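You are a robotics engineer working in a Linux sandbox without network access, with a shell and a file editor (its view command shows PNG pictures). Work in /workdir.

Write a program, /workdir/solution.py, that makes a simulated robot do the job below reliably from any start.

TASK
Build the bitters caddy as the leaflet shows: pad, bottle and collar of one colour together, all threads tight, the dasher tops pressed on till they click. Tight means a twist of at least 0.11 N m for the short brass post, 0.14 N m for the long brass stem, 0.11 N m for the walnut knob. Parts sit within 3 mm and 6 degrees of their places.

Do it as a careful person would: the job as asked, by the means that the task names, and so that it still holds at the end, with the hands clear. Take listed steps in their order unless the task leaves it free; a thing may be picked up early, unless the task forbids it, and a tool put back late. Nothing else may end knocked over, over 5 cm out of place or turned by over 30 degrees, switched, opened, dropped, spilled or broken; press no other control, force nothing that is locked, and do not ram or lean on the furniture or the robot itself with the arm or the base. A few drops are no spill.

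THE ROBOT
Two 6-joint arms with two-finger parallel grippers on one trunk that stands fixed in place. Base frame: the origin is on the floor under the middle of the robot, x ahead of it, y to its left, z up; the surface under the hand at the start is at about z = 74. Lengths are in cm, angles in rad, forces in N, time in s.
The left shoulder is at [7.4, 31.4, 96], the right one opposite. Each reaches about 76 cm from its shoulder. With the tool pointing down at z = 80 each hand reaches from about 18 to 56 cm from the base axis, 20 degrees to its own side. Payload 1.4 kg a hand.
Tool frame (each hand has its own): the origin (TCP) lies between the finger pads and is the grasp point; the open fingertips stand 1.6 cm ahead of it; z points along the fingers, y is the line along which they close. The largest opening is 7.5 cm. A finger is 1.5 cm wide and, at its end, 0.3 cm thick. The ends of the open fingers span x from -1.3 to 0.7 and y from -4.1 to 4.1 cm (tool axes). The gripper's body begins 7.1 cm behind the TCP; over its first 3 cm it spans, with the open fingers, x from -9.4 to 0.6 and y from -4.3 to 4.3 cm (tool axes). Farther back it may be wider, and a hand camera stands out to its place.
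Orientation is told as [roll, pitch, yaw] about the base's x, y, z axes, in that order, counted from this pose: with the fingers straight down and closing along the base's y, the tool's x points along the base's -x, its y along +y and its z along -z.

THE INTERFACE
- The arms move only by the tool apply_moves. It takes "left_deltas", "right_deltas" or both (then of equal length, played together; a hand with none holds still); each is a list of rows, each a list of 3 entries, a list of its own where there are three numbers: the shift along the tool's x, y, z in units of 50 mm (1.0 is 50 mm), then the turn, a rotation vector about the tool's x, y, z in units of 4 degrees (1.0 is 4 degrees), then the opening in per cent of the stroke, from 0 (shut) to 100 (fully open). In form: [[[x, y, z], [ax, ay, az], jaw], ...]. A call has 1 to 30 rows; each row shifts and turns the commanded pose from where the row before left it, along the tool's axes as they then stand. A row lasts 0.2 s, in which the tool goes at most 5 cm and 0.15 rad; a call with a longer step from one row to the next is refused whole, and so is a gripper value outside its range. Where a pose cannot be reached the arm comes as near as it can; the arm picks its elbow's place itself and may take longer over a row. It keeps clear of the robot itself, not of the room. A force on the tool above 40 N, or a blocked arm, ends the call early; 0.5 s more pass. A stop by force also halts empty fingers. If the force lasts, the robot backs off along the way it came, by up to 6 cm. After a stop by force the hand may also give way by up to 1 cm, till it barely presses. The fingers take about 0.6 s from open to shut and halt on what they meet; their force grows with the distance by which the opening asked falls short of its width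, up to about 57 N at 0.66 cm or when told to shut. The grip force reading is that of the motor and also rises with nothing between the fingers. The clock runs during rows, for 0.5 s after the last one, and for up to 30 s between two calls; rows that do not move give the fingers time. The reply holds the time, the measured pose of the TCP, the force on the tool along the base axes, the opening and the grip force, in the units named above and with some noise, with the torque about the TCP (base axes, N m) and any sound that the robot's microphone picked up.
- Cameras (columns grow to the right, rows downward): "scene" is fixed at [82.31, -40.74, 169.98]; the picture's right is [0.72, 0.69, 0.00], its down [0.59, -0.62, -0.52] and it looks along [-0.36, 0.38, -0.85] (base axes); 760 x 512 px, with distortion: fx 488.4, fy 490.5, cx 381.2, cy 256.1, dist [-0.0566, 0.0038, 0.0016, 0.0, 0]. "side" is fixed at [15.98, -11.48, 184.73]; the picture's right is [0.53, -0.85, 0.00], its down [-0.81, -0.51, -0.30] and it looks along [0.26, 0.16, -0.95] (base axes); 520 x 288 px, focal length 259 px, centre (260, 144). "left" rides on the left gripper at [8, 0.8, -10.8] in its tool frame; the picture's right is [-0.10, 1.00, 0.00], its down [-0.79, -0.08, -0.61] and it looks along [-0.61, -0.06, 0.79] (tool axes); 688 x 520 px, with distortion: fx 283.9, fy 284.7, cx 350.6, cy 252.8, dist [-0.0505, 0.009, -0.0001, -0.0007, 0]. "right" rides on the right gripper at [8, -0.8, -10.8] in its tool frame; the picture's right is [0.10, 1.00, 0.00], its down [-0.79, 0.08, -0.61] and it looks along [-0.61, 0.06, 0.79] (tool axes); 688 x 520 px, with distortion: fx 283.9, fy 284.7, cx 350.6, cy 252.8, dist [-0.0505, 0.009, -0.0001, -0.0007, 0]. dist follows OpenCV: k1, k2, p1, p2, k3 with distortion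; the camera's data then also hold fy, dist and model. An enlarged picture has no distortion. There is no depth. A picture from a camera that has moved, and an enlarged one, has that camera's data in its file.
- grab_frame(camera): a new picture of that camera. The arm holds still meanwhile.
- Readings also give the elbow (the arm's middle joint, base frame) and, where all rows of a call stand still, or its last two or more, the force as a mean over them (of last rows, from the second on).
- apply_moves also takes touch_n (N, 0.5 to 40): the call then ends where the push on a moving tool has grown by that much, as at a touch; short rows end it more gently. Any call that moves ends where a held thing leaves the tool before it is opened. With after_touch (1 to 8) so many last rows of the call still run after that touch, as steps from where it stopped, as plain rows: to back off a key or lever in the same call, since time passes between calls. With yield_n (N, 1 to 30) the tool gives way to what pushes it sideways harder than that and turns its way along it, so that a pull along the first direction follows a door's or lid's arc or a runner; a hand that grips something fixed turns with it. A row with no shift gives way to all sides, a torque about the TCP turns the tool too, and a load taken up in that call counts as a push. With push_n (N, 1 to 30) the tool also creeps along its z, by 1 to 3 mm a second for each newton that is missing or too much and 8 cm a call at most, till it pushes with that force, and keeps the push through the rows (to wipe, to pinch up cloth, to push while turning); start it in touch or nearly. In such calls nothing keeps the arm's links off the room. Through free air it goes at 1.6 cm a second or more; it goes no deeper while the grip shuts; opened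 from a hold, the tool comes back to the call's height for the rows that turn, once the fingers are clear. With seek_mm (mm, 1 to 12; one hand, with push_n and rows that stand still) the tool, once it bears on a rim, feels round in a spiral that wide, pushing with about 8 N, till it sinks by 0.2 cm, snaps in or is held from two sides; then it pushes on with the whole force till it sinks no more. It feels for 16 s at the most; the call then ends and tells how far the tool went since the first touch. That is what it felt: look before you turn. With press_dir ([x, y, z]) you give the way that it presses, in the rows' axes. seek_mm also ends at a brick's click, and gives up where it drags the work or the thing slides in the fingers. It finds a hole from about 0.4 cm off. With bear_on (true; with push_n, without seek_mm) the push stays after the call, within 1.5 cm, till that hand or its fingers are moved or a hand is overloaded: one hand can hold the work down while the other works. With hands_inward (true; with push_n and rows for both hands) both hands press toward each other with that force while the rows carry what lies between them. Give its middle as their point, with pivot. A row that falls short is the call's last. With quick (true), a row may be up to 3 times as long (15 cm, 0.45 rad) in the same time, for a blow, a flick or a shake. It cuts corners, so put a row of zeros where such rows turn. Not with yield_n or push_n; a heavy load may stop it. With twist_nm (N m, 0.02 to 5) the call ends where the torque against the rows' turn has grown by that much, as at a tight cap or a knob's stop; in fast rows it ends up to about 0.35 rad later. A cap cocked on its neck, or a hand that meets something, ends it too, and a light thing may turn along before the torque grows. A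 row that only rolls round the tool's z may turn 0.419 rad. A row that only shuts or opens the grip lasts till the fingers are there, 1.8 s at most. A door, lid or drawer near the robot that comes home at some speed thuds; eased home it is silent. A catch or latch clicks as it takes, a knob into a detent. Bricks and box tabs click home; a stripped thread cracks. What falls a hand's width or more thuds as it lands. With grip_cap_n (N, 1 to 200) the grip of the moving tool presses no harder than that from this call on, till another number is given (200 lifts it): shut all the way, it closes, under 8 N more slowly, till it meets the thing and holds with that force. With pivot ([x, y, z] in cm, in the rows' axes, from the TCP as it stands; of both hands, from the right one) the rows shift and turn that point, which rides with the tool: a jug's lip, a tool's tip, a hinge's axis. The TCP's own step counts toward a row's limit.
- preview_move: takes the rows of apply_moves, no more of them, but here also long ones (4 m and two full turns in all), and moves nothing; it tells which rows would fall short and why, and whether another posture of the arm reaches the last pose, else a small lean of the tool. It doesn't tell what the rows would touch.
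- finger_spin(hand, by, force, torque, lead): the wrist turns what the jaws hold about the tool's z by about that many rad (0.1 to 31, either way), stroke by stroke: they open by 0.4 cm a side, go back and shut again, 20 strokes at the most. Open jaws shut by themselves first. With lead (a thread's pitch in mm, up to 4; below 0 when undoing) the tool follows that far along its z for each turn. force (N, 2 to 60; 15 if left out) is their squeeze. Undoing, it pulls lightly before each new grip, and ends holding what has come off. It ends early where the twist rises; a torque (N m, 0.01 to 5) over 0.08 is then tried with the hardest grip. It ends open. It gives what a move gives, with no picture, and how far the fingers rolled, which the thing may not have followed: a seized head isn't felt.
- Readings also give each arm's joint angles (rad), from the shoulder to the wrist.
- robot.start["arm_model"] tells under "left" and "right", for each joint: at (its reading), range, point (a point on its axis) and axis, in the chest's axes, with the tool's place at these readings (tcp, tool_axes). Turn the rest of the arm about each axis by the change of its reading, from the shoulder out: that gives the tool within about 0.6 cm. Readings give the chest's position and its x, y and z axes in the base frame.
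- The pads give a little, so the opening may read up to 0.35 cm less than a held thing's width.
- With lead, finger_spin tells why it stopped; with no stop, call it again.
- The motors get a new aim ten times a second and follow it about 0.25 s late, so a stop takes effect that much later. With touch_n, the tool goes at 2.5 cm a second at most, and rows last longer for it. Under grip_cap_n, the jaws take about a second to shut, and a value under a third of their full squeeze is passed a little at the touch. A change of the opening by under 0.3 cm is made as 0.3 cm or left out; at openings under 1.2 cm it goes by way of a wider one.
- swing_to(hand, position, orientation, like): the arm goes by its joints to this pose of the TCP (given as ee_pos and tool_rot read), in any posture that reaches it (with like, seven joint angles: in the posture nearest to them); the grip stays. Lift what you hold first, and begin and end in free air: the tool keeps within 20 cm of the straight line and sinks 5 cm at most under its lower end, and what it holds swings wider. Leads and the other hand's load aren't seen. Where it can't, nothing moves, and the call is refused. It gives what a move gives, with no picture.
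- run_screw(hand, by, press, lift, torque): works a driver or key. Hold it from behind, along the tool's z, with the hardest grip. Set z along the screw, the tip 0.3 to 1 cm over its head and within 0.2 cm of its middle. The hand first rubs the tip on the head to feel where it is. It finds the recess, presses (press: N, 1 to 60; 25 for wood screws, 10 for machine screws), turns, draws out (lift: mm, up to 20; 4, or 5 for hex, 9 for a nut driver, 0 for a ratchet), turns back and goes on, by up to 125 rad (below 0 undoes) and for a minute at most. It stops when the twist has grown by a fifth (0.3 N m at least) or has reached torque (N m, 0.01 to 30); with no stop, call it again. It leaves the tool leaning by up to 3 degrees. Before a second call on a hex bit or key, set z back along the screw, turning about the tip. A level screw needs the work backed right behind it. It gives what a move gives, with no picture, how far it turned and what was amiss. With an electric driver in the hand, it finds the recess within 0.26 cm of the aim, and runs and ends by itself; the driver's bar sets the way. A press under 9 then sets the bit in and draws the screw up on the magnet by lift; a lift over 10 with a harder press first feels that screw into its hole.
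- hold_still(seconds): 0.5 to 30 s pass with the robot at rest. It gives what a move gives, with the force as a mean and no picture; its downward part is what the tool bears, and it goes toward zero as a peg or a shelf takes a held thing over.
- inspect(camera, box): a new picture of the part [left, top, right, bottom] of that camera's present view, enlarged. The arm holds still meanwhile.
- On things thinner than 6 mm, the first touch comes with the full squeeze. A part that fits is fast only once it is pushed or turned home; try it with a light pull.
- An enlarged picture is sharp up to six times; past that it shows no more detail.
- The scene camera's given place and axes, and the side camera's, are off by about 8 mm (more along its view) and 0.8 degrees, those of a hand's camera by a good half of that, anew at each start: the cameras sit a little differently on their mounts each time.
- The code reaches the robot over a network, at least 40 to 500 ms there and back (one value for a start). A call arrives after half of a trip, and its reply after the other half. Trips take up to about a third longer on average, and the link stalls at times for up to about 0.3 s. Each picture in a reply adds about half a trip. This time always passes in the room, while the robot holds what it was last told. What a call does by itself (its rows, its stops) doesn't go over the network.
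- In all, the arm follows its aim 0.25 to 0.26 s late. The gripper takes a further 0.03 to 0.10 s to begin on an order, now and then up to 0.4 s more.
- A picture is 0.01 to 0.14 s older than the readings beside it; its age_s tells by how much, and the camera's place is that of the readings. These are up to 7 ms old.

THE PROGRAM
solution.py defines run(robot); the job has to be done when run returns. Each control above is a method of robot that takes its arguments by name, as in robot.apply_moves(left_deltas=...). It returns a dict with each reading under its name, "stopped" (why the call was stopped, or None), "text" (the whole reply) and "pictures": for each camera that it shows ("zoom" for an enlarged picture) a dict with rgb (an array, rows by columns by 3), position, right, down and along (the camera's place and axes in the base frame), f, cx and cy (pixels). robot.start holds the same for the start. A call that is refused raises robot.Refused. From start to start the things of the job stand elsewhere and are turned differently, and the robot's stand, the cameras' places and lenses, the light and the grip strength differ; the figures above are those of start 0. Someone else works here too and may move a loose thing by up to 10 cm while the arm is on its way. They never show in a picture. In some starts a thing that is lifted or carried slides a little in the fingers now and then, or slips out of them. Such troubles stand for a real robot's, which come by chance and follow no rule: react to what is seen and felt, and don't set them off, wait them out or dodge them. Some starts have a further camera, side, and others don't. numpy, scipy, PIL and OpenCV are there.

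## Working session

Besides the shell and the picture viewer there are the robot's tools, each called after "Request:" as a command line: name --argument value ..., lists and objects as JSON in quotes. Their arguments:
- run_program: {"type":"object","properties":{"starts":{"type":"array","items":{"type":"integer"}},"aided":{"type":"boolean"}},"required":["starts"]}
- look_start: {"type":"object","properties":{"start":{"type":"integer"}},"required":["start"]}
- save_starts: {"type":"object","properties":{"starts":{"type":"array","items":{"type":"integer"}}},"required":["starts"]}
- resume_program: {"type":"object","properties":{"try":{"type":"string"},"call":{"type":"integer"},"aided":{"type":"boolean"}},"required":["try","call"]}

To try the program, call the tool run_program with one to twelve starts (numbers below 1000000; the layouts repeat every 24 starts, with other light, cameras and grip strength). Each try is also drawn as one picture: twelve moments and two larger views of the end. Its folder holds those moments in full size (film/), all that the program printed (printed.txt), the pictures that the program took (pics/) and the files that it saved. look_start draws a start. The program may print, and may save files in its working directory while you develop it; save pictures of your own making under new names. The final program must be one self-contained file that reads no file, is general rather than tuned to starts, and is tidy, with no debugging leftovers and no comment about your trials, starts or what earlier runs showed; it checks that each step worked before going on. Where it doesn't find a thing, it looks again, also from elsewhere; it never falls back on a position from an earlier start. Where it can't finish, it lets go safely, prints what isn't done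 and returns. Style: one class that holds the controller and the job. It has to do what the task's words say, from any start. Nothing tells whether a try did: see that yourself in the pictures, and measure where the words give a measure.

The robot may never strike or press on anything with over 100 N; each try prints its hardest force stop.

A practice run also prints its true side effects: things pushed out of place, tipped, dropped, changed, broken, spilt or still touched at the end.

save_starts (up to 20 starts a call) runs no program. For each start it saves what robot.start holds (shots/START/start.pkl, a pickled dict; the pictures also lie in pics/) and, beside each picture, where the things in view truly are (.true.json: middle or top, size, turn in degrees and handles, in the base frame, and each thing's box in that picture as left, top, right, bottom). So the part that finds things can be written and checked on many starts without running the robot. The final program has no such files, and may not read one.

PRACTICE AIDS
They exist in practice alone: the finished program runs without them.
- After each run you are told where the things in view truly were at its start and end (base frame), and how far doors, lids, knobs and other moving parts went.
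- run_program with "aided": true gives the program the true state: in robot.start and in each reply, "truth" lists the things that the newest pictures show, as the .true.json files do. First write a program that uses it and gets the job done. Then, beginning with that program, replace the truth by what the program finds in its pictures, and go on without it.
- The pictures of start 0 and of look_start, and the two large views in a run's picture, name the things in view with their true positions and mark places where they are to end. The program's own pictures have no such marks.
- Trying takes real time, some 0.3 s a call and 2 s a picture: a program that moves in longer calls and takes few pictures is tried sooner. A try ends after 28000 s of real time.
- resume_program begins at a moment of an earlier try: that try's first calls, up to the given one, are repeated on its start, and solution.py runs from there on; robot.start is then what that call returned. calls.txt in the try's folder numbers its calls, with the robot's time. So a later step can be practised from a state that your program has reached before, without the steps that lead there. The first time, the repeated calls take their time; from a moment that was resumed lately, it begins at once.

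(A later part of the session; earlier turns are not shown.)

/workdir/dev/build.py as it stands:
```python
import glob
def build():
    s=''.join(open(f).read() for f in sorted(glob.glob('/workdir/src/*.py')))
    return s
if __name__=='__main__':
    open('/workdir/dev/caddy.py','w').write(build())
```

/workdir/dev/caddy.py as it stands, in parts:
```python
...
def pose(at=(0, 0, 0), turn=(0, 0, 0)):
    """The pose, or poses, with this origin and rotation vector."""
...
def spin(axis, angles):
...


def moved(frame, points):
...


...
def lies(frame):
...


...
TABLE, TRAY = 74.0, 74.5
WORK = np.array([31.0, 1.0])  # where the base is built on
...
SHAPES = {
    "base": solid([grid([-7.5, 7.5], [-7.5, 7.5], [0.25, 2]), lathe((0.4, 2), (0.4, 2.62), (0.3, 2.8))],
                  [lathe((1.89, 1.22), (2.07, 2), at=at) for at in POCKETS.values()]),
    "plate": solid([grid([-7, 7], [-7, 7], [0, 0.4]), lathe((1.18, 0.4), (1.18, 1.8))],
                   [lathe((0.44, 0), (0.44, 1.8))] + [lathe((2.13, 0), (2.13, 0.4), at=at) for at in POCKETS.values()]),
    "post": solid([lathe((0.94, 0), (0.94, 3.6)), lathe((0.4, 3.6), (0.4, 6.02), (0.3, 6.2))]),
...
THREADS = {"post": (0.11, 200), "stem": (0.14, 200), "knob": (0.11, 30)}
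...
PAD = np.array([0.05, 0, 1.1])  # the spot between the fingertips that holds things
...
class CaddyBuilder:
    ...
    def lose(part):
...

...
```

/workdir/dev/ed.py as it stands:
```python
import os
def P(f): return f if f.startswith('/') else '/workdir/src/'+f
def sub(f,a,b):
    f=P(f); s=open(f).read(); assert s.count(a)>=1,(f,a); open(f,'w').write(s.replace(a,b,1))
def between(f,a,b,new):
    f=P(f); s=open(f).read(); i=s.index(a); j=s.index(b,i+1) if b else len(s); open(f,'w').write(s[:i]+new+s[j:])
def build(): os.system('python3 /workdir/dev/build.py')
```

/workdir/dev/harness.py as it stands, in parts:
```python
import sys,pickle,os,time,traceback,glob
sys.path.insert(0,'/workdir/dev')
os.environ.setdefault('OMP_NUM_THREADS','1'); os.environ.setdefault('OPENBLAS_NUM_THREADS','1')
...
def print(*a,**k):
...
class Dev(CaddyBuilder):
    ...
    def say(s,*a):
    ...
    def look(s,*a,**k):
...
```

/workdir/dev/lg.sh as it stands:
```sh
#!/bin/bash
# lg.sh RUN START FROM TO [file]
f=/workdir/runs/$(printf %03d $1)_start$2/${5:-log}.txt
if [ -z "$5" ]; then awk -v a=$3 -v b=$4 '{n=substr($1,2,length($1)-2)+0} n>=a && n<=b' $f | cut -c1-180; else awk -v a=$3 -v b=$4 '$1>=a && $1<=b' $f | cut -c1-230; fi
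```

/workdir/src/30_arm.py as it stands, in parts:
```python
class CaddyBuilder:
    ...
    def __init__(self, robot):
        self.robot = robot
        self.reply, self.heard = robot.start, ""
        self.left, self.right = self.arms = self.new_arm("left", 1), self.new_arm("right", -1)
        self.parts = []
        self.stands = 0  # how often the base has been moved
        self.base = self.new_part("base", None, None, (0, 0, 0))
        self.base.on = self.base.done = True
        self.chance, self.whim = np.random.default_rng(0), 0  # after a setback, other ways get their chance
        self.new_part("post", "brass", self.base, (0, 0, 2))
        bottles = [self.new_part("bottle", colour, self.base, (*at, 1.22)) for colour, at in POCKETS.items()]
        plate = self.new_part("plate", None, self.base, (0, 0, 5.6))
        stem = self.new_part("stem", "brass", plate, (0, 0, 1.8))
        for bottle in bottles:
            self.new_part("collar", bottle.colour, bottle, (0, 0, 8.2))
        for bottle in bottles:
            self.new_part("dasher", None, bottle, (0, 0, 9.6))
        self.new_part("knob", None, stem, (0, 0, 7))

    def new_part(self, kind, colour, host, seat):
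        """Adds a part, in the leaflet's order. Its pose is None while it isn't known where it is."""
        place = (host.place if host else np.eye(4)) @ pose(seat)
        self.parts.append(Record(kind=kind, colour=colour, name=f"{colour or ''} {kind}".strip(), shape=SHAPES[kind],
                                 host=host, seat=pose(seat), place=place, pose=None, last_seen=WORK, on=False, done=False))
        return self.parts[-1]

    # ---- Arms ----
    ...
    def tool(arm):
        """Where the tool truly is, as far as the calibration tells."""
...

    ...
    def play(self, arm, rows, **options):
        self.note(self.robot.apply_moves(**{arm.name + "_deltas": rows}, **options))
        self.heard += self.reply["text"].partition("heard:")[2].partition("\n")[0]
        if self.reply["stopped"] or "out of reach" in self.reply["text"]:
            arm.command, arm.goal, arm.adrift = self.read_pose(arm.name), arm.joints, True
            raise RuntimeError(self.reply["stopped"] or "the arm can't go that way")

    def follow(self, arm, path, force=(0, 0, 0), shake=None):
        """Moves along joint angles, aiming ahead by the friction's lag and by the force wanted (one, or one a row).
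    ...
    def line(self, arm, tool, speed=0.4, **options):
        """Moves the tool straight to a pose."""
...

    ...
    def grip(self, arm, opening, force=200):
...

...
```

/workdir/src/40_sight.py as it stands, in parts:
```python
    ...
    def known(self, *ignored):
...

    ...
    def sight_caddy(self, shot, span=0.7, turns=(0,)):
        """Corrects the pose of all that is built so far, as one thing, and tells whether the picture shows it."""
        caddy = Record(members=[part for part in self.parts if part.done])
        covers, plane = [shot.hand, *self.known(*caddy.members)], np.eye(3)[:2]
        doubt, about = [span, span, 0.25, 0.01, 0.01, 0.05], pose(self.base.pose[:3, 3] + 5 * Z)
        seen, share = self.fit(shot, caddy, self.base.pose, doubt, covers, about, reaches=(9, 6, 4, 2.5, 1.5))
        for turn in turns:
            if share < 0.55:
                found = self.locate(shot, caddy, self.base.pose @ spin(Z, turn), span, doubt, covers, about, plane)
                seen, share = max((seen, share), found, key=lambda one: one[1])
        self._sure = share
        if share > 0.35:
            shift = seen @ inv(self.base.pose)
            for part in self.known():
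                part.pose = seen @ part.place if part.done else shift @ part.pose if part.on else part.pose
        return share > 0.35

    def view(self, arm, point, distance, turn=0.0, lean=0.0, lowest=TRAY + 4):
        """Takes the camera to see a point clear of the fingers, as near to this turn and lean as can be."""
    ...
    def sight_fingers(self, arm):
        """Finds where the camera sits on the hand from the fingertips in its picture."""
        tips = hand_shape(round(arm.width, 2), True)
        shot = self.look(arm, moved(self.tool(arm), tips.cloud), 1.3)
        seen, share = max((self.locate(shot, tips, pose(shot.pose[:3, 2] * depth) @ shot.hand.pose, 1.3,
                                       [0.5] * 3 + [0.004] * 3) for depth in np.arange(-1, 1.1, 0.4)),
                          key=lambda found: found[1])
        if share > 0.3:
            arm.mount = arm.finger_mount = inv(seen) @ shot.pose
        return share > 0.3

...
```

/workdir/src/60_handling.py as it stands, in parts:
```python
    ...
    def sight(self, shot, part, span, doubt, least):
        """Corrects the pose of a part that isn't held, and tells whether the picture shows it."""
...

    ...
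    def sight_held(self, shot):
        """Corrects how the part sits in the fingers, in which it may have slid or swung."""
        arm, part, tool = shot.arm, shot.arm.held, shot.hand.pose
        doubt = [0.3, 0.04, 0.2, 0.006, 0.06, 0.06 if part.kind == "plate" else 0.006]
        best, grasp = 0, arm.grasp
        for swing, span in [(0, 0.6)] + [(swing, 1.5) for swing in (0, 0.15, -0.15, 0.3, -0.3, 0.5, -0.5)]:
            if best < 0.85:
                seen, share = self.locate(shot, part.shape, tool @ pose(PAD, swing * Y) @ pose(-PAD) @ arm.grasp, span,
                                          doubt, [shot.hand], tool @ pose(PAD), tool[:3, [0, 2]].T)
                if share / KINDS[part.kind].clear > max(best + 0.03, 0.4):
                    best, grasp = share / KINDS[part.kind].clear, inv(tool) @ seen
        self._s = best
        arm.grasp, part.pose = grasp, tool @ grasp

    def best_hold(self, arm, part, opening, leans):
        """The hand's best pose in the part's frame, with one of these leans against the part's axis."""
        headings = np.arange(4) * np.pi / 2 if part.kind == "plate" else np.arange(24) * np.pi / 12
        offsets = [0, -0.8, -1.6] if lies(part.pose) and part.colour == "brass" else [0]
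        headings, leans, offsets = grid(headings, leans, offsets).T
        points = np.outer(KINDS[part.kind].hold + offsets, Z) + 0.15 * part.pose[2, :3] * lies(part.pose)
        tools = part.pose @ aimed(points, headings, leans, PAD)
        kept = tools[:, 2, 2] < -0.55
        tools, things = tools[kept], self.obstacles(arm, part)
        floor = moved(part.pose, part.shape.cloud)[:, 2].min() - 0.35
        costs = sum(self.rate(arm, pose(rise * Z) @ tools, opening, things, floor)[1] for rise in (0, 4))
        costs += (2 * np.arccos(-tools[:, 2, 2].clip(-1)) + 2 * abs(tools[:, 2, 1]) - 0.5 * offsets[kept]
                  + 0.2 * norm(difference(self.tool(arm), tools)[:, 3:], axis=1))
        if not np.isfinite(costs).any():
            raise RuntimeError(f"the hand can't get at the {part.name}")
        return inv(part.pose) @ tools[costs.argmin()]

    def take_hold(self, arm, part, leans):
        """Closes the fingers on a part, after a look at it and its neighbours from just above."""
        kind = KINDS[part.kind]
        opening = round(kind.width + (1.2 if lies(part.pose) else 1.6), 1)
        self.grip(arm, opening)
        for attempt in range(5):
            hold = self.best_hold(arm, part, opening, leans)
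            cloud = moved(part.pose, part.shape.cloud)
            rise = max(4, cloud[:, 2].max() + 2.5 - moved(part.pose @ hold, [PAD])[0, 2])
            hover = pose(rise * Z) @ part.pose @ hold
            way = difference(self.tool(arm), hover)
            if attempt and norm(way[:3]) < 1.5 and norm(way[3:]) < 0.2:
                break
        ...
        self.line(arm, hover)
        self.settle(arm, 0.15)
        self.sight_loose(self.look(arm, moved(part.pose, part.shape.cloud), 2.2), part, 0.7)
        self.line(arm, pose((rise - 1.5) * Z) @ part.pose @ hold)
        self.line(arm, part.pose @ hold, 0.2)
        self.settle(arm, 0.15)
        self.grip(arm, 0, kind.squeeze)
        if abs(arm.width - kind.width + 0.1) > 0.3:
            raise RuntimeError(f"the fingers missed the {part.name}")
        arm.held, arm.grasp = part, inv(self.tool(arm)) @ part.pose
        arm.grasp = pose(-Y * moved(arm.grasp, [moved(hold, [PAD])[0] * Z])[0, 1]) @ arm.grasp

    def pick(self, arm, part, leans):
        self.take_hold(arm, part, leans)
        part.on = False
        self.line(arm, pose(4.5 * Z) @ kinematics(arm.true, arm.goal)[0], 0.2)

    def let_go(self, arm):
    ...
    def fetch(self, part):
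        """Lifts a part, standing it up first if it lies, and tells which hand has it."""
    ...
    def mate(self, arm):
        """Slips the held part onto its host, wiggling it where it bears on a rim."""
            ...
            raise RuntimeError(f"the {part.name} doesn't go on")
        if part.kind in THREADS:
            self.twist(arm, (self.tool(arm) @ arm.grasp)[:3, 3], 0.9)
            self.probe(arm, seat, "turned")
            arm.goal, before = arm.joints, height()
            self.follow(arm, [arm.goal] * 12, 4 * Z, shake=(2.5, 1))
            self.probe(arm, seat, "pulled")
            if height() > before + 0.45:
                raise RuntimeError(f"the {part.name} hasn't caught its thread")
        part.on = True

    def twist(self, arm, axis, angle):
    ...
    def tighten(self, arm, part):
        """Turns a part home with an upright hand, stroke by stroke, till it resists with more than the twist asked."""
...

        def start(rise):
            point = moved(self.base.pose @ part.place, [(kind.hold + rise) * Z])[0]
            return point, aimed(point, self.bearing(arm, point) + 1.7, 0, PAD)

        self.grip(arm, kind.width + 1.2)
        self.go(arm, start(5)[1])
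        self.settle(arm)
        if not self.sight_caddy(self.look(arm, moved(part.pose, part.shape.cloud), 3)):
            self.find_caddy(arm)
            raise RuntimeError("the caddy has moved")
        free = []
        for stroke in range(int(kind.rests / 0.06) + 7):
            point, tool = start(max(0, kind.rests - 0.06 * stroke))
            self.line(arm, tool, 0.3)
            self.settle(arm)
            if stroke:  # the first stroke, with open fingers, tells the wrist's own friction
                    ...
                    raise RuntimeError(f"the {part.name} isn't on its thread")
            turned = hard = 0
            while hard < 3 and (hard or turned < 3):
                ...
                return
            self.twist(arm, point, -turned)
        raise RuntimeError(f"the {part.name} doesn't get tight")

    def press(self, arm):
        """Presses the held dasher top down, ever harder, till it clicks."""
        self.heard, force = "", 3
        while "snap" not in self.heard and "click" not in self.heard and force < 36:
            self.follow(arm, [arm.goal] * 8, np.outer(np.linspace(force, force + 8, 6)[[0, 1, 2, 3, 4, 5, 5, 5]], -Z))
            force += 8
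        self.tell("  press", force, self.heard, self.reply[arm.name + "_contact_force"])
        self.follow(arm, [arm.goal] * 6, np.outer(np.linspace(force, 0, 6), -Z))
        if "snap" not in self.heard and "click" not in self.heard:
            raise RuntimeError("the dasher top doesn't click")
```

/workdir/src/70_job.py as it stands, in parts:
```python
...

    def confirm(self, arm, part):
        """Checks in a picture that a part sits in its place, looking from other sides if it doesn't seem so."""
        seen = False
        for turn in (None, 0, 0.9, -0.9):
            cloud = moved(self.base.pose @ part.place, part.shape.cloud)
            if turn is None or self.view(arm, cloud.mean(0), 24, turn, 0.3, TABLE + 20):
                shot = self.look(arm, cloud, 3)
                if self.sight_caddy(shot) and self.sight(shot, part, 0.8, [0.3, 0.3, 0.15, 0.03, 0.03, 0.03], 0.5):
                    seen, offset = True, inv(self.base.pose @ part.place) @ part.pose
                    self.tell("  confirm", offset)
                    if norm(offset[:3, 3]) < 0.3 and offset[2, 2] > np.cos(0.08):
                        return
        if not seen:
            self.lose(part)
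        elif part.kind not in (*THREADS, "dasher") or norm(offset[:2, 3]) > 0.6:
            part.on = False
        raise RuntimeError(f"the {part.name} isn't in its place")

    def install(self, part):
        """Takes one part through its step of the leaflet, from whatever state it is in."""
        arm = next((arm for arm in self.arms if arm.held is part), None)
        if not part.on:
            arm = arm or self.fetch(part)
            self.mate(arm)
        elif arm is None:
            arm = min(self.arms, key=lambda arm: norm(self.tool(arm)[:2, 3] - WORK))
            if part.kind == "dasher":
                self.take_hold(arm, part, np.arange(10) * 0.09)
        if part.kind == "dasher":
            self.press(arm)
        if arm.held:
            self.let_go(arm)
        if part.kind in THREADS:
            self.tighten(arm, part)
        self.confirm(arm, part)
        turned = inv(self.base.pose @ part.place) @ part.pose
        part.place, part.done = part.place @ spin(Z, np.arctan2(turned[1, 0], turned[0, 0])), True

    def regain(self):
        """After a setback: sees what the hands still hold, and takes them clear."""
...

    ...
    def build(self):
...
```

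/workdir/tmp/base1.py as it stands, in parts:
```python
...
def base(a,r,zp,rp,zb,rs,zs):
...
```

View /workdir/tmp/a2.png

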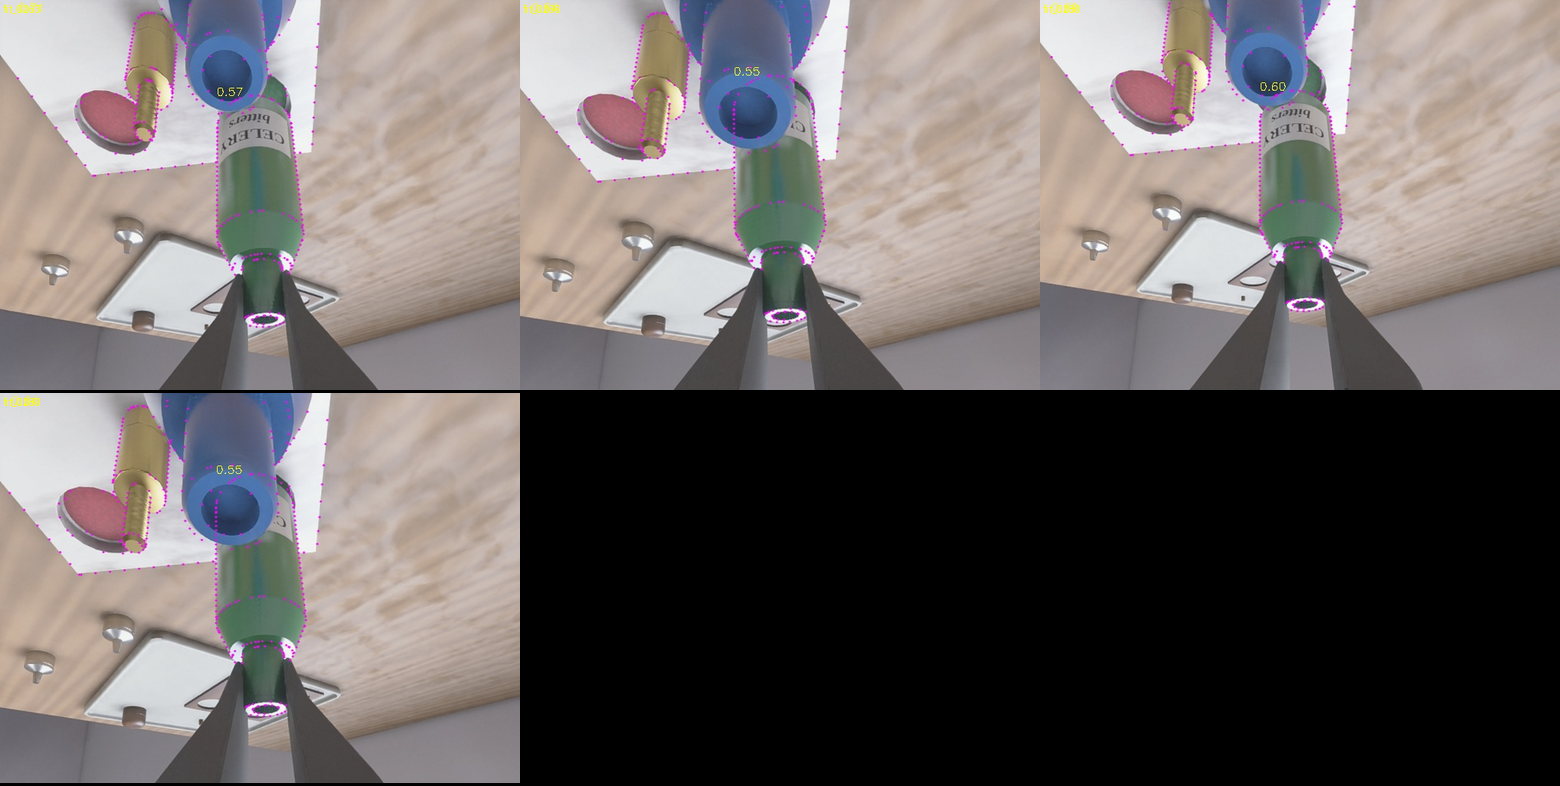

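View /workdir/tmp/a3.png

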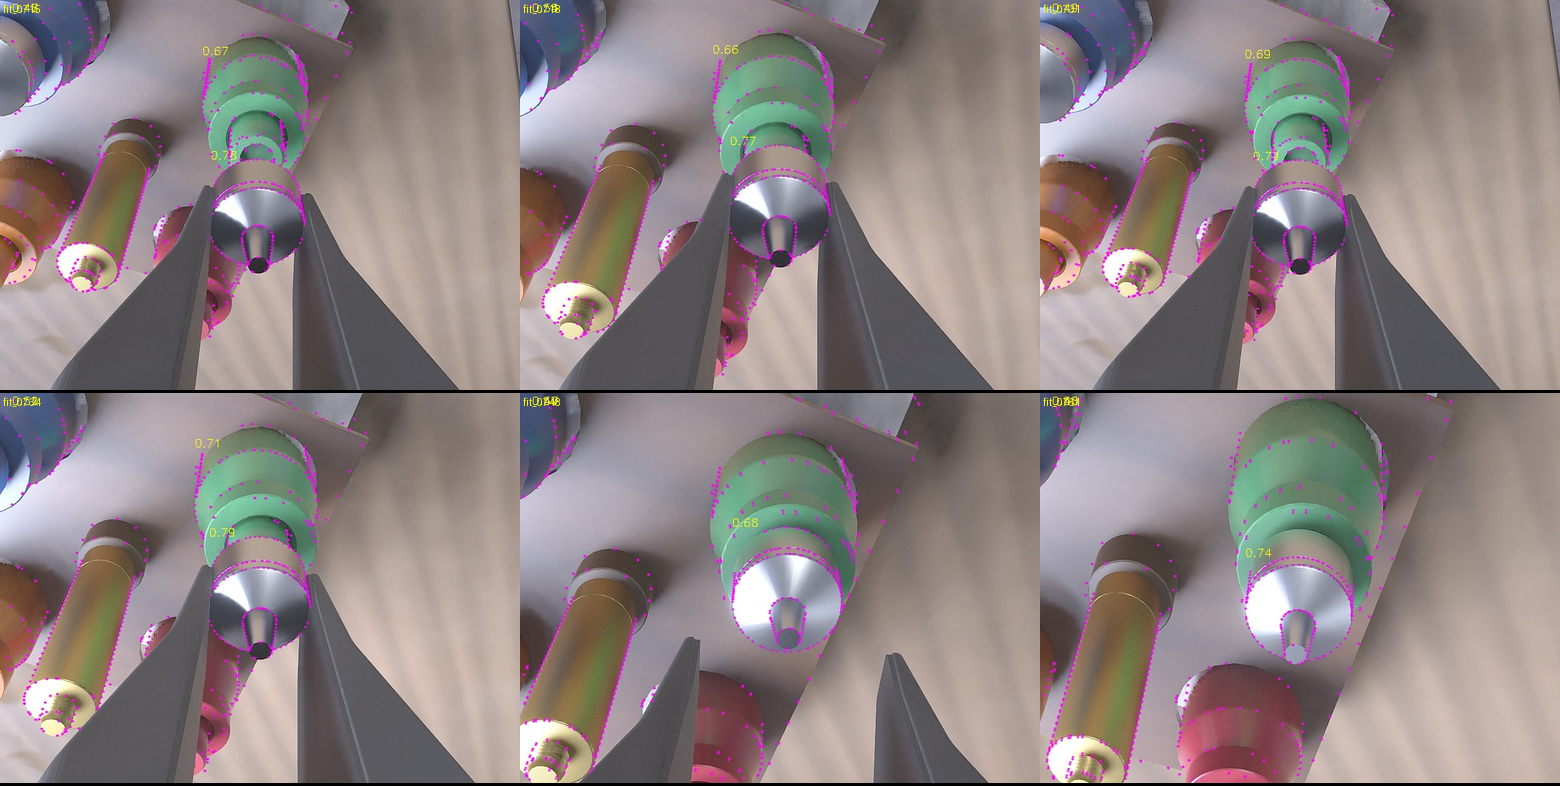

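```bash
cd /workdir; cat > tmp/q.py <<'E'
import re,glob,numpy as np
from scipy.spatial.transform import Rotation as R
out=[]
for d in sorted(glob.glob('/workdir/runs/02[3-9]_*')+glob.glob('/workdir/runs/030_*')):
    try: L=open(d+'/trace.txt').read().split('\n')
    except: continue
    rows=[]
    for l in L:
        m=re.match(r'(\d+) (\w+) (\w) (\d+) t (\S+) \[(.*?)\] \[(.*?)\] w (\S+) (\S+)',l)
        if m: rows.append((int(m[1]),m[2],m[3],int(m[4]),np.array(eval(m[6])),np.array(eval(m[7])),float(m[8]),float(m[9])))
    for i in range(6,len(rows)):
        r=rows[i]
        if r[3]==2 and rows[i-1][6]-r[6]>1.35 and r[7]>8 and rows[i-1][3]==14:
            j=i-1
            while rows[j][3]==14: j-=1
            if rows[j][4][2]>rows[j-1][4][2]-1: continue
            y=R.from_euler('xyz',r[5]).apply([0,1,0])
            out.append((d[-12:],r[0],r[6],r[4][2],(rows[j][4]-rows[i-1][4])@y,(rows[j-1][4]-rows[i-1][4])@y,(r[4]-rows[i-1][4])@y))
a=np.array([o[2:] for o in out]); print(len(a))
for name,k in(('collar',(abs(a[:,0]-3.2)<.15)&(a[:,1]<77.5)),('dasher',(abs(a[:,0]-2.4)<.15)&(a[:,1]<77.5)),('bottle',a[:,1]>82)):
    print(name,k.sum(),[np.percentile(abs(a[k,c]),[50,90,99,100]).round(2) for c in(2,3,4)])
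E
python3 tmp/q.py
```

```text
259
collar 63 [array([0.11, 0.19, 0.25, 0.27]), array([0.09, 0.2 , 0.35, 0.36]), array([0.03, 0.14, 0.27, 0.28])]
dasher 72 [array([0.07, 0.14, 0.19, 0.23]), array([0.09, 0.17, 0.27, 0.4 ]), array([0.01, 0.05, 0.07, 0.07])]
bottle 75 [array([0.12, 0.23, 0.32, 0.37]), array([0.11, 0.22, 0.36, 0.37]), array([0.02, 0.07, 0.11, 0.12])]
```

```bash
cd /workdir; dev/lg.sh 30 96 955 1030; dev/lg.sh 30 96 962 996 trace; grep -h -B2 -A0 "stroke" runs/030_*/log.txt | grep stroke | awk '{print $3,$4,$5}' | awk '$3>0.13' | tr '\n' ';'
```

```text
[956]   stroke 12 1.05 0.08
[957]   stroke 12 2.1 0.21
[958]   stroke 12 3.15 0.38
[959]   stroke 12 3.35 0.35
[960]   stroke 12 3.55 0.19
[968]   stroke 13 1.05 0.44
[969]   stroke 13 1.25 0.34
[970] STOPPED stopped in row 4 (right hand): the held thing left the tool; the commanded pose is now the measured one
[970] SETBACK stopped in row 4 (right hand): the held thing left the tool; the commanded pose is now the measured one
[970] ===== before regain t=2373 cpu=81
[972] install knob
[977]     caddy True 0.46 [ 0.06 -0.06  0.03 -0.11 -0.3  -0.39]
[980]   stroke 0 1.05 0.01
[981]   stroke 0 2.1 0.04
[982]   stroke 0 3.15 -0.03
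[990]   stroke 1 1.05 0.35
[991]   stroke 1 1.25 0.29
[992] STOPPED stopped in row 4 (right hand): the held thing left the tool; the commanded pose is now the measured one
[992] SETBACK stopped in row 4 (right hand): the held thing left the tool; the commanded pose is now the measured one
[992] ===== before regain t=2433 cpu=82
[994] install knob
[999]     caddy True 0.48 [-0.01  0.01 -0.   -0.04 -0.07 -0.04]
[1002]   stroke 0 1.05 0.07
[1003]   stroke 0 2.1 0.04
[1004]   stroke 0 3.15 0.07
[1012]   stroke 1 1.05 0.36
[1013]   stroke 1 1.25 0.27
[1014]   stroke 1 1.45 0.43
[1018]     caddy True 0.43 [ 0.09  0.02  0.12 -0.24 -0.31 -0.87]
[1018]     saw knob False 0.4 [0. 0. 0. 0. 0. 0.]
[1021]     caddy True 0.42 [-0.09 -0.01 -0.27  0.12  0.22  0.06]
[1021]     saw knob False 0.39 [0. 0. 0. 0. 0. 0.]
[1023]     caddy True 0.43 [-0.06 -0.23  0.09 -0.04  0.37 -0.11]
[1023]     saw knob False 0.47 [0. 0. 0. 0. 0. 0.]
[1025]     caddy True 0.46 [ 0.03  0.23 -0.02 -0.44  0.15  0.1 ]
[1025]     saw knob True 0.88 [ 0.02  0.12 -0.8   1.59 -0.88 -0.6 ]
[1025]   confirm [ -0.18  -0.04  -0.    -0.89   0.18 -14.34]
[1025] ===== knob done t=2512 cpu=88
[1025] ===== before regain t=2512 cpu=88
962 apply r 2 t 2348.0 [33.7, -0.11, 90.44] [-0.053, -0.009, -0.991] w 4.43 0.0 F [3.88, 2.3, 0.6] [-0.07, -0.04, 0.04]
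963 apply r 30 t 2354.7 [33.74, -0.01, 90.58] [0.051, 0.031, 1.71] w 4.43 0.1 F [5.3, 5.5, 1.4] [-0.03, 0.04, -0.02]
964 apply r 14 t 2358.2 [33.61, 0.05, 90.37] [0.059, -0.012, 2.564] w 4.43 0.1 F [4.3, 4.9, 1.2] [-0.02, 0.04, -0.02]
965 apply r 2 t 2359.3 [33.6, 0.04, 90.36] [0.061, -0.012, 2.564] w 4.43 0.1 F [0.1, -0.9, -0.6] [0.02, -0.01, -0.03]
966 apply r 14 t 2362.8 [33.69, 0.03, 90.57] [0.058, -0.014, 2.562] w 4.43 0.1 F [-2.2, -1.3, 0.0] [0.05, -0.03, 0.02]
967 apply r 2 t 2364.5 [33.75, 0.11, 90.5] [0.052, -0.014, 2.562] w 3.07 25.7 F [-0.55, -0.59, -0.22] [-0.03, 0.0, -0.02]
968 apply r 14 t 2368.0 [33.71, 0.5, 90.69] [0.042, 0.026, 1.559] w 3.09 27.5 F [-7.8, -8.1, -0.5] [0.05, 0.08, 0.44]
969 apply r 4 t 2370.1 [33.9, 0.78, 90.73] [0.033, 0.019, 1.344] w 3.04 27.8 F [-2.1, -2.2, -0.6] [0.06, -0.06, 0.34]
970 apply r 4 t 2373.2 [34.79, 2.33, 90.63] [0.024, -0.051, 1.11] w 0.0 44.0 F [0.2, 0.8, -0.7] [0.06, -0.03, -0.02] stopped in row 4 (right hand): the held thing left the tool; the commanded pose is now the measured one
971 apply r 2 t 2374.5 [34.67, 2.12, 90.65] [0.026, -0.042, 1.11] w 1.2 0.0 F [-1.65, -1.54, -0.42] [-0.01, 0.01, -0.01]
972 apply r 16 t 2378.4 [36.67, 4.12, 95.44] [-0.007, -0.145, 1.11] w 1.2 0.0 F [-4.0, -4.0, -1.8] [0.03, 0.0, 0.02]
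973 apply r 2 t 2379.8 [36.67, 4.12, 95.44] [-0.007, -0.145, 1.11] w 4.41 0.0 F [-3.12, -3.19, -1.08] [0.04, 0.06, -0.03]
974 swing r 0 t 2380.7 [36.63, 4.17, 95.41] [-0.007, -0.146, 1.111] w 4.41 0.0 F [-2.9, -1.7, -1.0] [0.04, -0.01, 0.0]
975 apply r 21 t 2385.6 [33.48, 0.05, 95.4] [0.054, -0.01, 2.569] w 4.41 0.0 F [1.1, 0.7, 1.8] [-0.02, 0.01, -0.04]
976 apply r 14 t 2389.2 [33.55, -0.04, 95.5] [0.059, -0.014, 2.562] w 4.41 0.1 F [-1.0, -0.9, -1.3] [0.01, -0.02, -0.01]
978 apply r 7 t 2392.5 [33.6, 0.01, 91.38] [0.053, -0.014, 2.56] w 4.41 0.1 F [-0.2, -0.3, 1.8] [-0.01, 0.01, -0.03]
979 apply r 14 t 2396.0 [33.59, 0.0, 91.5] [0.057, -0.016, 2.562] w 4.41 0.1 F [-0.1, 0.3, 0.6] [-0.04, -0.02, -0.02]
980 apply r 14 t 2399.5 [33.58, 0.01, 91.23] [0.049, 0.044, 1.512] w 4.41 0.1 F [2.2, 2.6, 0.8] [-0.05, 0.03, 0.01]
981 apply r 14 t 2403.0 [33.59, 0.09, 90.77] [-0.012, 0.068, 0.459] w 4.41 0.0 F [5.5, 5.7, 0.3] [-0.01, 0.02, 0.04]
982 apply r 14 t 2406.5 [33.49, 0.0, 90.66] [-0.067, 0.021, -0.592] w 4.41 0.0 F [7.2, 6.4, 0.8] [-0.04, 0.05, -0.03]
983 apply r 2 t 2407.6 [33.54, 0.01, 90.84] [-0.061, 0.024, -0.593] w 4.41 0.0 F [3.3, 2.8, -1.7] [-0.02, -0.03, 0.02]
984 apply r 2 t 2408.7 [33.55, 0.01, 90.85] [-0.061, 0.023, -0.593] w 4.41 0.0 F [2.47, 2.93, -1.01] [-0.02, -0.04, 0.0]
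985 apply r 30 t 2415.4 [33.58, 0.07, 91.05] [0.063, 0.012, 2.138] w 4.41 0.1 F [2.3, 0.9, -0.6] [0.03, -0.03, -0.01]
986 apply r 9 t 2417.9 [33.61, 0.11, 91.04] [0.059, -0.012, 2.56] w 4.41 0.0 F [2.9, 4.0, 0.5] [0.0, 0.0, -0.02]
987 apply r 2 t 2419.0 [33.56, 0.06, 90.88] [0.059, -0.014, 2.56] w 4.41 0.0 F [3.3, 4.9, 0.2] [-0.05, 0.06, -0.02]
988 apply r 14 t 2422.5 [33.63, 0.02, 91.1] [0.058, -0.016, 2.56] w 4.41 0.0 F [-1.2, -0.9, 0.0] [0.01, -0.01, 0.02]
989 apply r 2 t 2424.4 [33.7, 0.12, 91.12] [0.052, -0.016, 2.562] w 3.04 25.9 F [-0.32, -0.02, -0.08] [0.03, -0.01, 0.01]
990 apply r 14 t 2427.9 [33.77, 0.56, 91.34] [0.044, 0.026, 1.548] w 3.07 27.6 F [-2.8, -0.7, -0.5] [0.02, -0.01, 0.35]
991 apply r 4 t 2429.9 [33.93, 0.79, 91.37] [0.033, 0.023, 1.346] w 3.0 28.4 F [-0.7, 0.9, 2.1] [0.01, -0.08, 0.29]
992 apply r 4 t 2432.9 [34.79, 2.25, 91.29] [0.021, -0.049, 1.11] w 0.0 43.6 F [0.6, 0.1, -0.8] [0.03, -0.01, -0.02] stopped in row 4 (right hand): the held thing left the tool; the commanded pose is now the measured one
993 apply r 2 t 2434.2 [34.65, 2.04, 91.32] [0.023, -0.038, 1.11] w 1.2 0.0 F [-1.89, -1.78, -0.62] [0.03, -0.02, -0.02]
994 apply r 17 t 2438.3 [37.12, 4.58, 95.93] [-0.019, -0.169, 1.106] w 1.2 0.0 F [-3.5, -2.7, -1.1] [-0.01, 0.02, -0.01]
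995 apply r 2 t 2439.7 [37.2, 4.62, 95.91] [-0.019, -0.174, 1.106] w 4.41 0.0 F [-0.09, 0.22, 0.75] [-0.03, 0.05, -0.02]
996 swing r 0 t 2440.6 [37.16, 4.66, 95.93] [-0.019, -0.174, 1.106] w 4.41 0.1 F [-1.0, -1.3, -0.9] [0.02, 0.04, 0.04]
6 2.1 0.25;6 2.3 0.43;6 2.5 0.43;0 2.1 0.15;6 3.15 0.32;6 3.35 0.41;6 3.55 0.33;3 1.05 0.14;6 2.1 0.22;6 3.15 0.43;6 3.35 0.31;6 3.55 0.3;6 2.1 0.17;6 3.15 0.34;6 3.35 0.23;7 1.05 0.36;7 1.25 0.29;7 1.45 0.43;4 2.1 0.14;12 2.1 0.14;12 3.15 0.33;12 3.35 0.27;12 3.55 0.32;6 2.1 0.2;6 3.15 0.4;6 3.35 0.33;6 3.55 0.31;6 1.05 0.14;6 3.15 0.31;6 3.35 0.38;6 3.55 0.33;12 2.1 0.16;12 3.15 0.27;12 3.35 0.41;12 3.55 0.49;6 2.1 0.28;6 2.3 0.44;6 2.5 0.3;6 3.15 0.34;6 3.35 0.29;6 3.55 0.38;12 2.1 0.2;12 3.15 0.33;12 3.35 0.3;12 3.55 0.37;6 2.1 0.22;6 3.15 0.33;6 3.35 0.27;6 3.55 0.38;3 3.15 0.14;6 3.15 0.3;6 3.35 0.36;6 3.55 0.25;7 1.05 0.32;7 1.25 0.34;7 1.45 0.31;1 3.15 0.16;3 1.05 0.16;6 1.05 0.15;6 2.1 0.14;12 2.1 0.21;12 3.15 0.43;12 3.35 0.31;12 3.55 0.21;13 1.05 0.24;13 2.1 0.28;13 2.3 0.44;13 2.5 0.45;6 2.1 0.2;6 3.15 0.29;6 3.35 0.37;6 3.55 0.34;6 3.15 0.34;6 3.35 0.36;6 3.55 0.32;12 2.1 0.21;12 3.15 0.38;12 3.35 0.35;12 3.55 0.19;13 1.05 0.44;13 1.25 0.34;1 1.05 0.35;1 1.25 0.29;1 1.05 0.36;1 1.25 0.27;1 1.45 0.43;5 1.05 0.14;6 2.1 0.2;6 3.15 0.43;6 3.35 0.31;6 3.55 0.29;6 3.15 0.21;7 1.05 0.33;7 1.25 0.35;7 1.45 0.37;12 2.1 0.24;12 2.3 0.47;12 2.5 0.31;5 1.05 0.16;6 2.1 0.25;6 2.3 0.45;6 2.5 0.43;6 3.15 0.34;6 3.35 0.31;6 3.55 0.36;2 3.15 0.14;12 2.1 0.3;12 2.3 0.42;12 2.5 0.3;
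```

```bash
cd /workdir; cat > tmp/e.py <<'E'
import sys; sys.path.insert(0,'/workdir/dev')
from ed import *
# parts
between('30_arm.py','''        self.parts.append(Record(kind=kind''','''        return self.parts[-1]''','''        self.parts.append(Record(kind=kind, colour=colour, name=f"{colour or ''} {kind}".strip(), shape=SHAPES[kind],
                                 host=host, seat=pose(seat), place=place, pose=None, last_seen=WORK, missed=[],
                                 on=False, done=False))
''')
sub('30_arm.py','self.reply, self.heard = robot.start, ""','self.reply, self.clicked = robot.start, False')
sub('30_arm.py','''        self.heard += self.reply["text"].partition("heard:")[2].partition("\\n")[0]
''','''        heard = self.reply["text"].partition("heard:")[2].partition("\\n")[0]
        self.clicked |= "snap" in heard or "click" in heard
''')
sub('40_sight.py','if share > 0.35:','if share > 0.3:')
sub('40_sight.py','return share > 0.35','return share > 0.3')
# held part: what stands before it hides it
sub('60_handling.py','''        best, grasp = 0, arm.grasp
''','''        best, grasp, covers = 0, arm.grasp, [shot.hand, *self.known(part)]
''')
sub('60_handling.py','doubt, [shot.hand], tool @ pose(PAD)','doubt, covers, tool @ pose(PAD)')
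# holds
sub('60_handling.py','''        if not np.isfinite(costs).any():
            raise RuntimeError(f"the hand can't get at''','''        costs += 2 * sum((tools[:, :3, 1] @ closing) ** 8 for closing in part.missed)
        if not np.isfinite(costs).any():
            raise RuntimeError(f"the hand can't get at''')
sub('60_handling.py','''        opening = round(kind.width + (1.2 if lies(part.pose) else 1.6), 1)
''','''        low = lies(part.pose) or kind.hold < 1.2  # wider fingers could straddle a tray's rim there
        opening = round(kind.width + (1 if low else 1.6), 1)
''')
sub('60_handling.py','''            raise RuntimeError(f"the fingers missed''','''            part.missed.append(self.tool(arm)[:3, 1])
            raise RuntimeError(f"the fingers missed''')
sub('60_handling.py','''        part.on = False
        self.line(arm, pose(4.5''','''        part.on, part.missed, self.clicked = False, [], False
        self.line(arm, pose(4.5''')
# tighten
sub('60_handling.py','moved(part.pose, part.shape.cloud), 3)):\n            self.find_caddy','moved(part.pose, part.shape.cloud), 5)):\n            self.find_caddy')
between('60_handling.py','            turned = hard = 0','            self.twist(arm, point, -turned)','''            turned = hard = 0  # one plainly hard reading will do, or two that are hard enough
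            while hard < 2 and (hard or turned < 3):
                step = 0.2 if hard else min(1.05, 3.15 - turned)
                twist, turned = self.twist(arm, point, step), turned + step
                self.tell("  stroke", stroke, turned, twist)
                excess = twist - np.median(free) - tight if stroke else 0
                hard = hard + 1 + (excess > 0.15) if excess > 0.04 else 0
                free += [] if hard else [twist]
            self.follow(arm, [arm.goal] * 2)
            self.grip(arm, kind.width + 1.2)
            if hard:
                part.pose = self.base.pose @ part.place
                self.line(arm, pose(5 * Z) @ self.tool(arm), 0.3)
                return
''')
between('60_handling.py','    def press(self, arm):',None,'''    def press(self, arm):
        """Presses the held dasher top down, ever harder, till it clicks."""
        force = 3
        while not self.clicked and force < 36:
            self.follow(arm, [arm.goal] * 8, np.outer(np.linspace(force, force + 8, 6)[[0, 1, 2, 3, 4, 5, 5, 5]], -Z))
            force += 8
        self.tell("  press", force, self.clicked, self.reply[arm.name + "_contact_force"])
        self.follow(arm, [arm.goal] * 6, np.outer(np.linspace(force, 0, 6), -Z))
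        if not self.clicked:
            raise RuntimeError("the dasher top doesn't click")
''')
between('70_job.py','    def confirm(','    def regain(','''    def confirm(self, arm, part):
        """Checks in a picture that a part sits in its place, looking from other sides if it doesn't seem so."""
        seen = False
        for turn in (None, 0, 0.9, -0.9):
            cloud = moved(self.base.pose @ part.place, part.shape.cloud)
            if turn is None or self.view(arm, cloud.mean(0), 24, turn, 0.3, TABLE + 20):
                shot = self.look(arm, cloud, 4.5)
                if self.sight_caddy(shot) and self.sight(shot, part, 0.8, [0.3, 0.3, 0.15, 0.03, 0.03, 0.03], 0.45):
                    seen, offset = True, inv(self.base.pose @ part.place) @ part.pose
                    self.tell("  confirm", offset)
                    if norm(offset[:2, 3]) < 0.3 and offset[2, 3] < 0.3 and offset[2, 2] > np.cos(0.09):
                        part.place = part.place @ spin(Z, np.arctan2(offset[1, 0], offset[0, 0]))
                        return
        if part.kind not in THREADS:
            part.on = False
            if not seen:
                self.lose(part)
        raise RuntimeError(f"the {part.name} isn't in its place")

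    def install(self, part):
        """Takes one part through its step of the leaflet, from whatever state it is in."""
        arm = next((arm for arm in self.arms if arm.held is part), None)
        if not part.on:
            arm = arm or self.fetch(part)
            self.mate(arm)
        arm = arm or min(self.arms, key=lambda arm: norm(self.tool(arm)[:2, 3] - WORK))
        if part.kind == "dasher" and not self.clicked:
            if not arm.held:
                self.take_hold(arm, part, np.arange(10) * 0.09)
            self.press(arm)
        if arm.held:
            self.let_go(arm)
        if part.kind in THREADS:
            self.tighten(arm, part)
        if part.kind != "dasher":  # its click has told that it is home
            self.confirm(arm, part)
        part.pose, part.done = self.base.pose @ part.place, True

''')
build()
E
python3 tmp/e.py; grep -n "heard" src/*.py dev/harness.py
```

```text
src/30_arm.py:96:        heard = self.reply["text"].partition("heard:")[2].partition("\n")[0]
src/30_arm.py:97:        self.clicked |= "snap" in heard or "click" in heard
```

```bash
cd /workdir; grep -h " press " runs/02[3-9]_*/log.txt runs/030_*/log.txt | awk '{print $3,$4}' | sort | uniq -c; grep -h " press " runs/030_*/log.txt | head -30; cat > solution.py <<'E'
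import sys; sys.path.insert(0,'/workdir/dev')
from harness import *
def run(robot):
    d=Dev(robot)
    try: d.build()
    except Exception: d.say(traceback.format_exc()); print(traceback.format_exc()[-300:])
E
nproc
```

```text
     19 19 snap
     36 27 snap
      1 43 [0.7,
      1 43 [1.0,
      1 43 [1.4,
      1 43 [2.0,
      1 43 [2.5,
      1 43 [2.8,
[708]   press 27  snap [1.3, 1.6, 22.7]
[749]   press 19  snap [-0.4, 0.1, 15.4]
[790]   press 27  snap [-1.0, 0.4, 19.6]
[821]   press 43  [1.0, 2.5, 33.8]
[842]   press 43  [0.7, 1.0, 32.0]
[876]   press 43  [2.5, 1.8, 33.9]
[904]   press 43  [1.4, 1.9, 33.2]
[932]   press 43  [2.0, 4.2, 35.4]
[956]   press 43  [2.8, 3.7, 33.3]
[712]   press 19  snap [-2.5, -4.8, 13.9]
[746]   press 27  snap [2.1, 2.3, 21.8]
[783]   press 19  snap [-2.8, 2.6, 14.3]
[819]   press 27  snap [-0.7, -1.5, 21.0]
[701]   press 19  snap [-1.1, 0.6, 14.9]
[738]   press 27  snap [-2.3, -2.5, 21.4]
[778]   press 27  snap [0.4, -1.1, 21.3]
[818]   press 19  snap [-0.1, -0.6, 16.4]
[708]   press 19  snap [-1.4, -1.1, 14.6]
[745]   press 19  snap [2.0, -2.3, 16.4]
[784]   press 27  snap [0.7, 1.3, 21.2]
[821]   press 27  snap [2.4, -1.3, 21.6]
[693]   press 27  snap [-0.9, -1.2, 19.7]
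[743]   press 27  snap [-1.0, -0.7, 18.9]
[784]   press 27  snap [0.2, 0.0, 20.7]
[817]   press 19  snap [-1.3, 2.3, 14.3]
[661]   press 27  snap [0.5, -0.7, 20.9]
[696]   press 19  snap [-0.2, 0.1, 13.4]
[742]   press 27  snap [-0.9, 1.0, 18.6]
[786]   press 19  snap [2.1, -3.1, 15.8]
[714]   press 19  snap [1.6, 0.2, 14.4]
2
```

```bash
cd /workdir; cat > tmp/e.py <<'E'
import sys; sys.path.insert(0,'/workdir/dev')
from ed import *
sub('30_arm.py','''        self.robot = robot
        self.reply, self.clicked = robot.start, False''','''        self.robot, self.reply = robot, robot.start''')
sub('30_arm.py','''        self.clicked |= "snap" in heard or "click" in heard
''','''        if arm.held and arm.held.kind == "dasher" and ("snap" in heard or "click" in heard):
            arm.held.on = True
''')
sub('60_handling.py','part.on, part.missed, self.clicked = False, [], False','part.on, part.missed = False, []')
sub('60_handling.py','''hasn't caught its thread")
        part.on = True
''','''hasn't caught its thread")
''')
sub('60_handling.py','while not self.clicked and force < 36','while not arm.held.on and force < 36')
sub('60_handling.py','force, self.clicked, self','force, arm.held.on, self')
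sub('60_handling.py','if not self.clicked:','if not arm.held.on:')
between('70_job.py','''            self.mate(arm)
''','''        if arm.held:
            self.let_go(arm)
        if part.kind in THREADS''','''            self.mate(arm)
            if part.kind == "dasher":
                self.press(arm)
            part.on = True
        arm = arm or min(self.arms, key=lambda arm: norm(self.tool(arm)[:2, 3] - WORK))
''')
build()
E
python3 tmp/e.py; sed -n 20,45p src/70_job.py; python3 -c "
import sys; sys.path.insert(0,'/workdir/dev'); import harness"
```

```text
                self.lose(part)
        raise RuntimeError(f"the {part.name} isn't in its place")

    def install(self, part):
        """Takes one part through its step of the leaflet, from whatever state it is in."""
        arm = next((arm for arm in self.arms if arm.held is part), None)
        if not part.on:
            arm = arm or self.fetch(part)
            self.mate(arm)
            if part.kind == "dasher":
                self.press(arm)
            part.on = True
        arm = arm or min(self.arms, key=lambda arm: norm(self.tool(arm)[:2, 3] - WORK))
        if arm.held:
            self.let_go(arm)
        if part.kind in THREADS:
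            self.tighten(arm, part)
        if part.kind != "dasher":  # its click has told that it is home
            self.confirm(arm, part)
        part.pose, part.done = self.base.pose @ part.place, True

    def regain(self):
        """After a setback: sees what the hands still hold, and takes them clear."""
        for arm in self.arms:
            part = arm.held
            if part and arm.width < KINDS[part.kind].width - 0.6:
```

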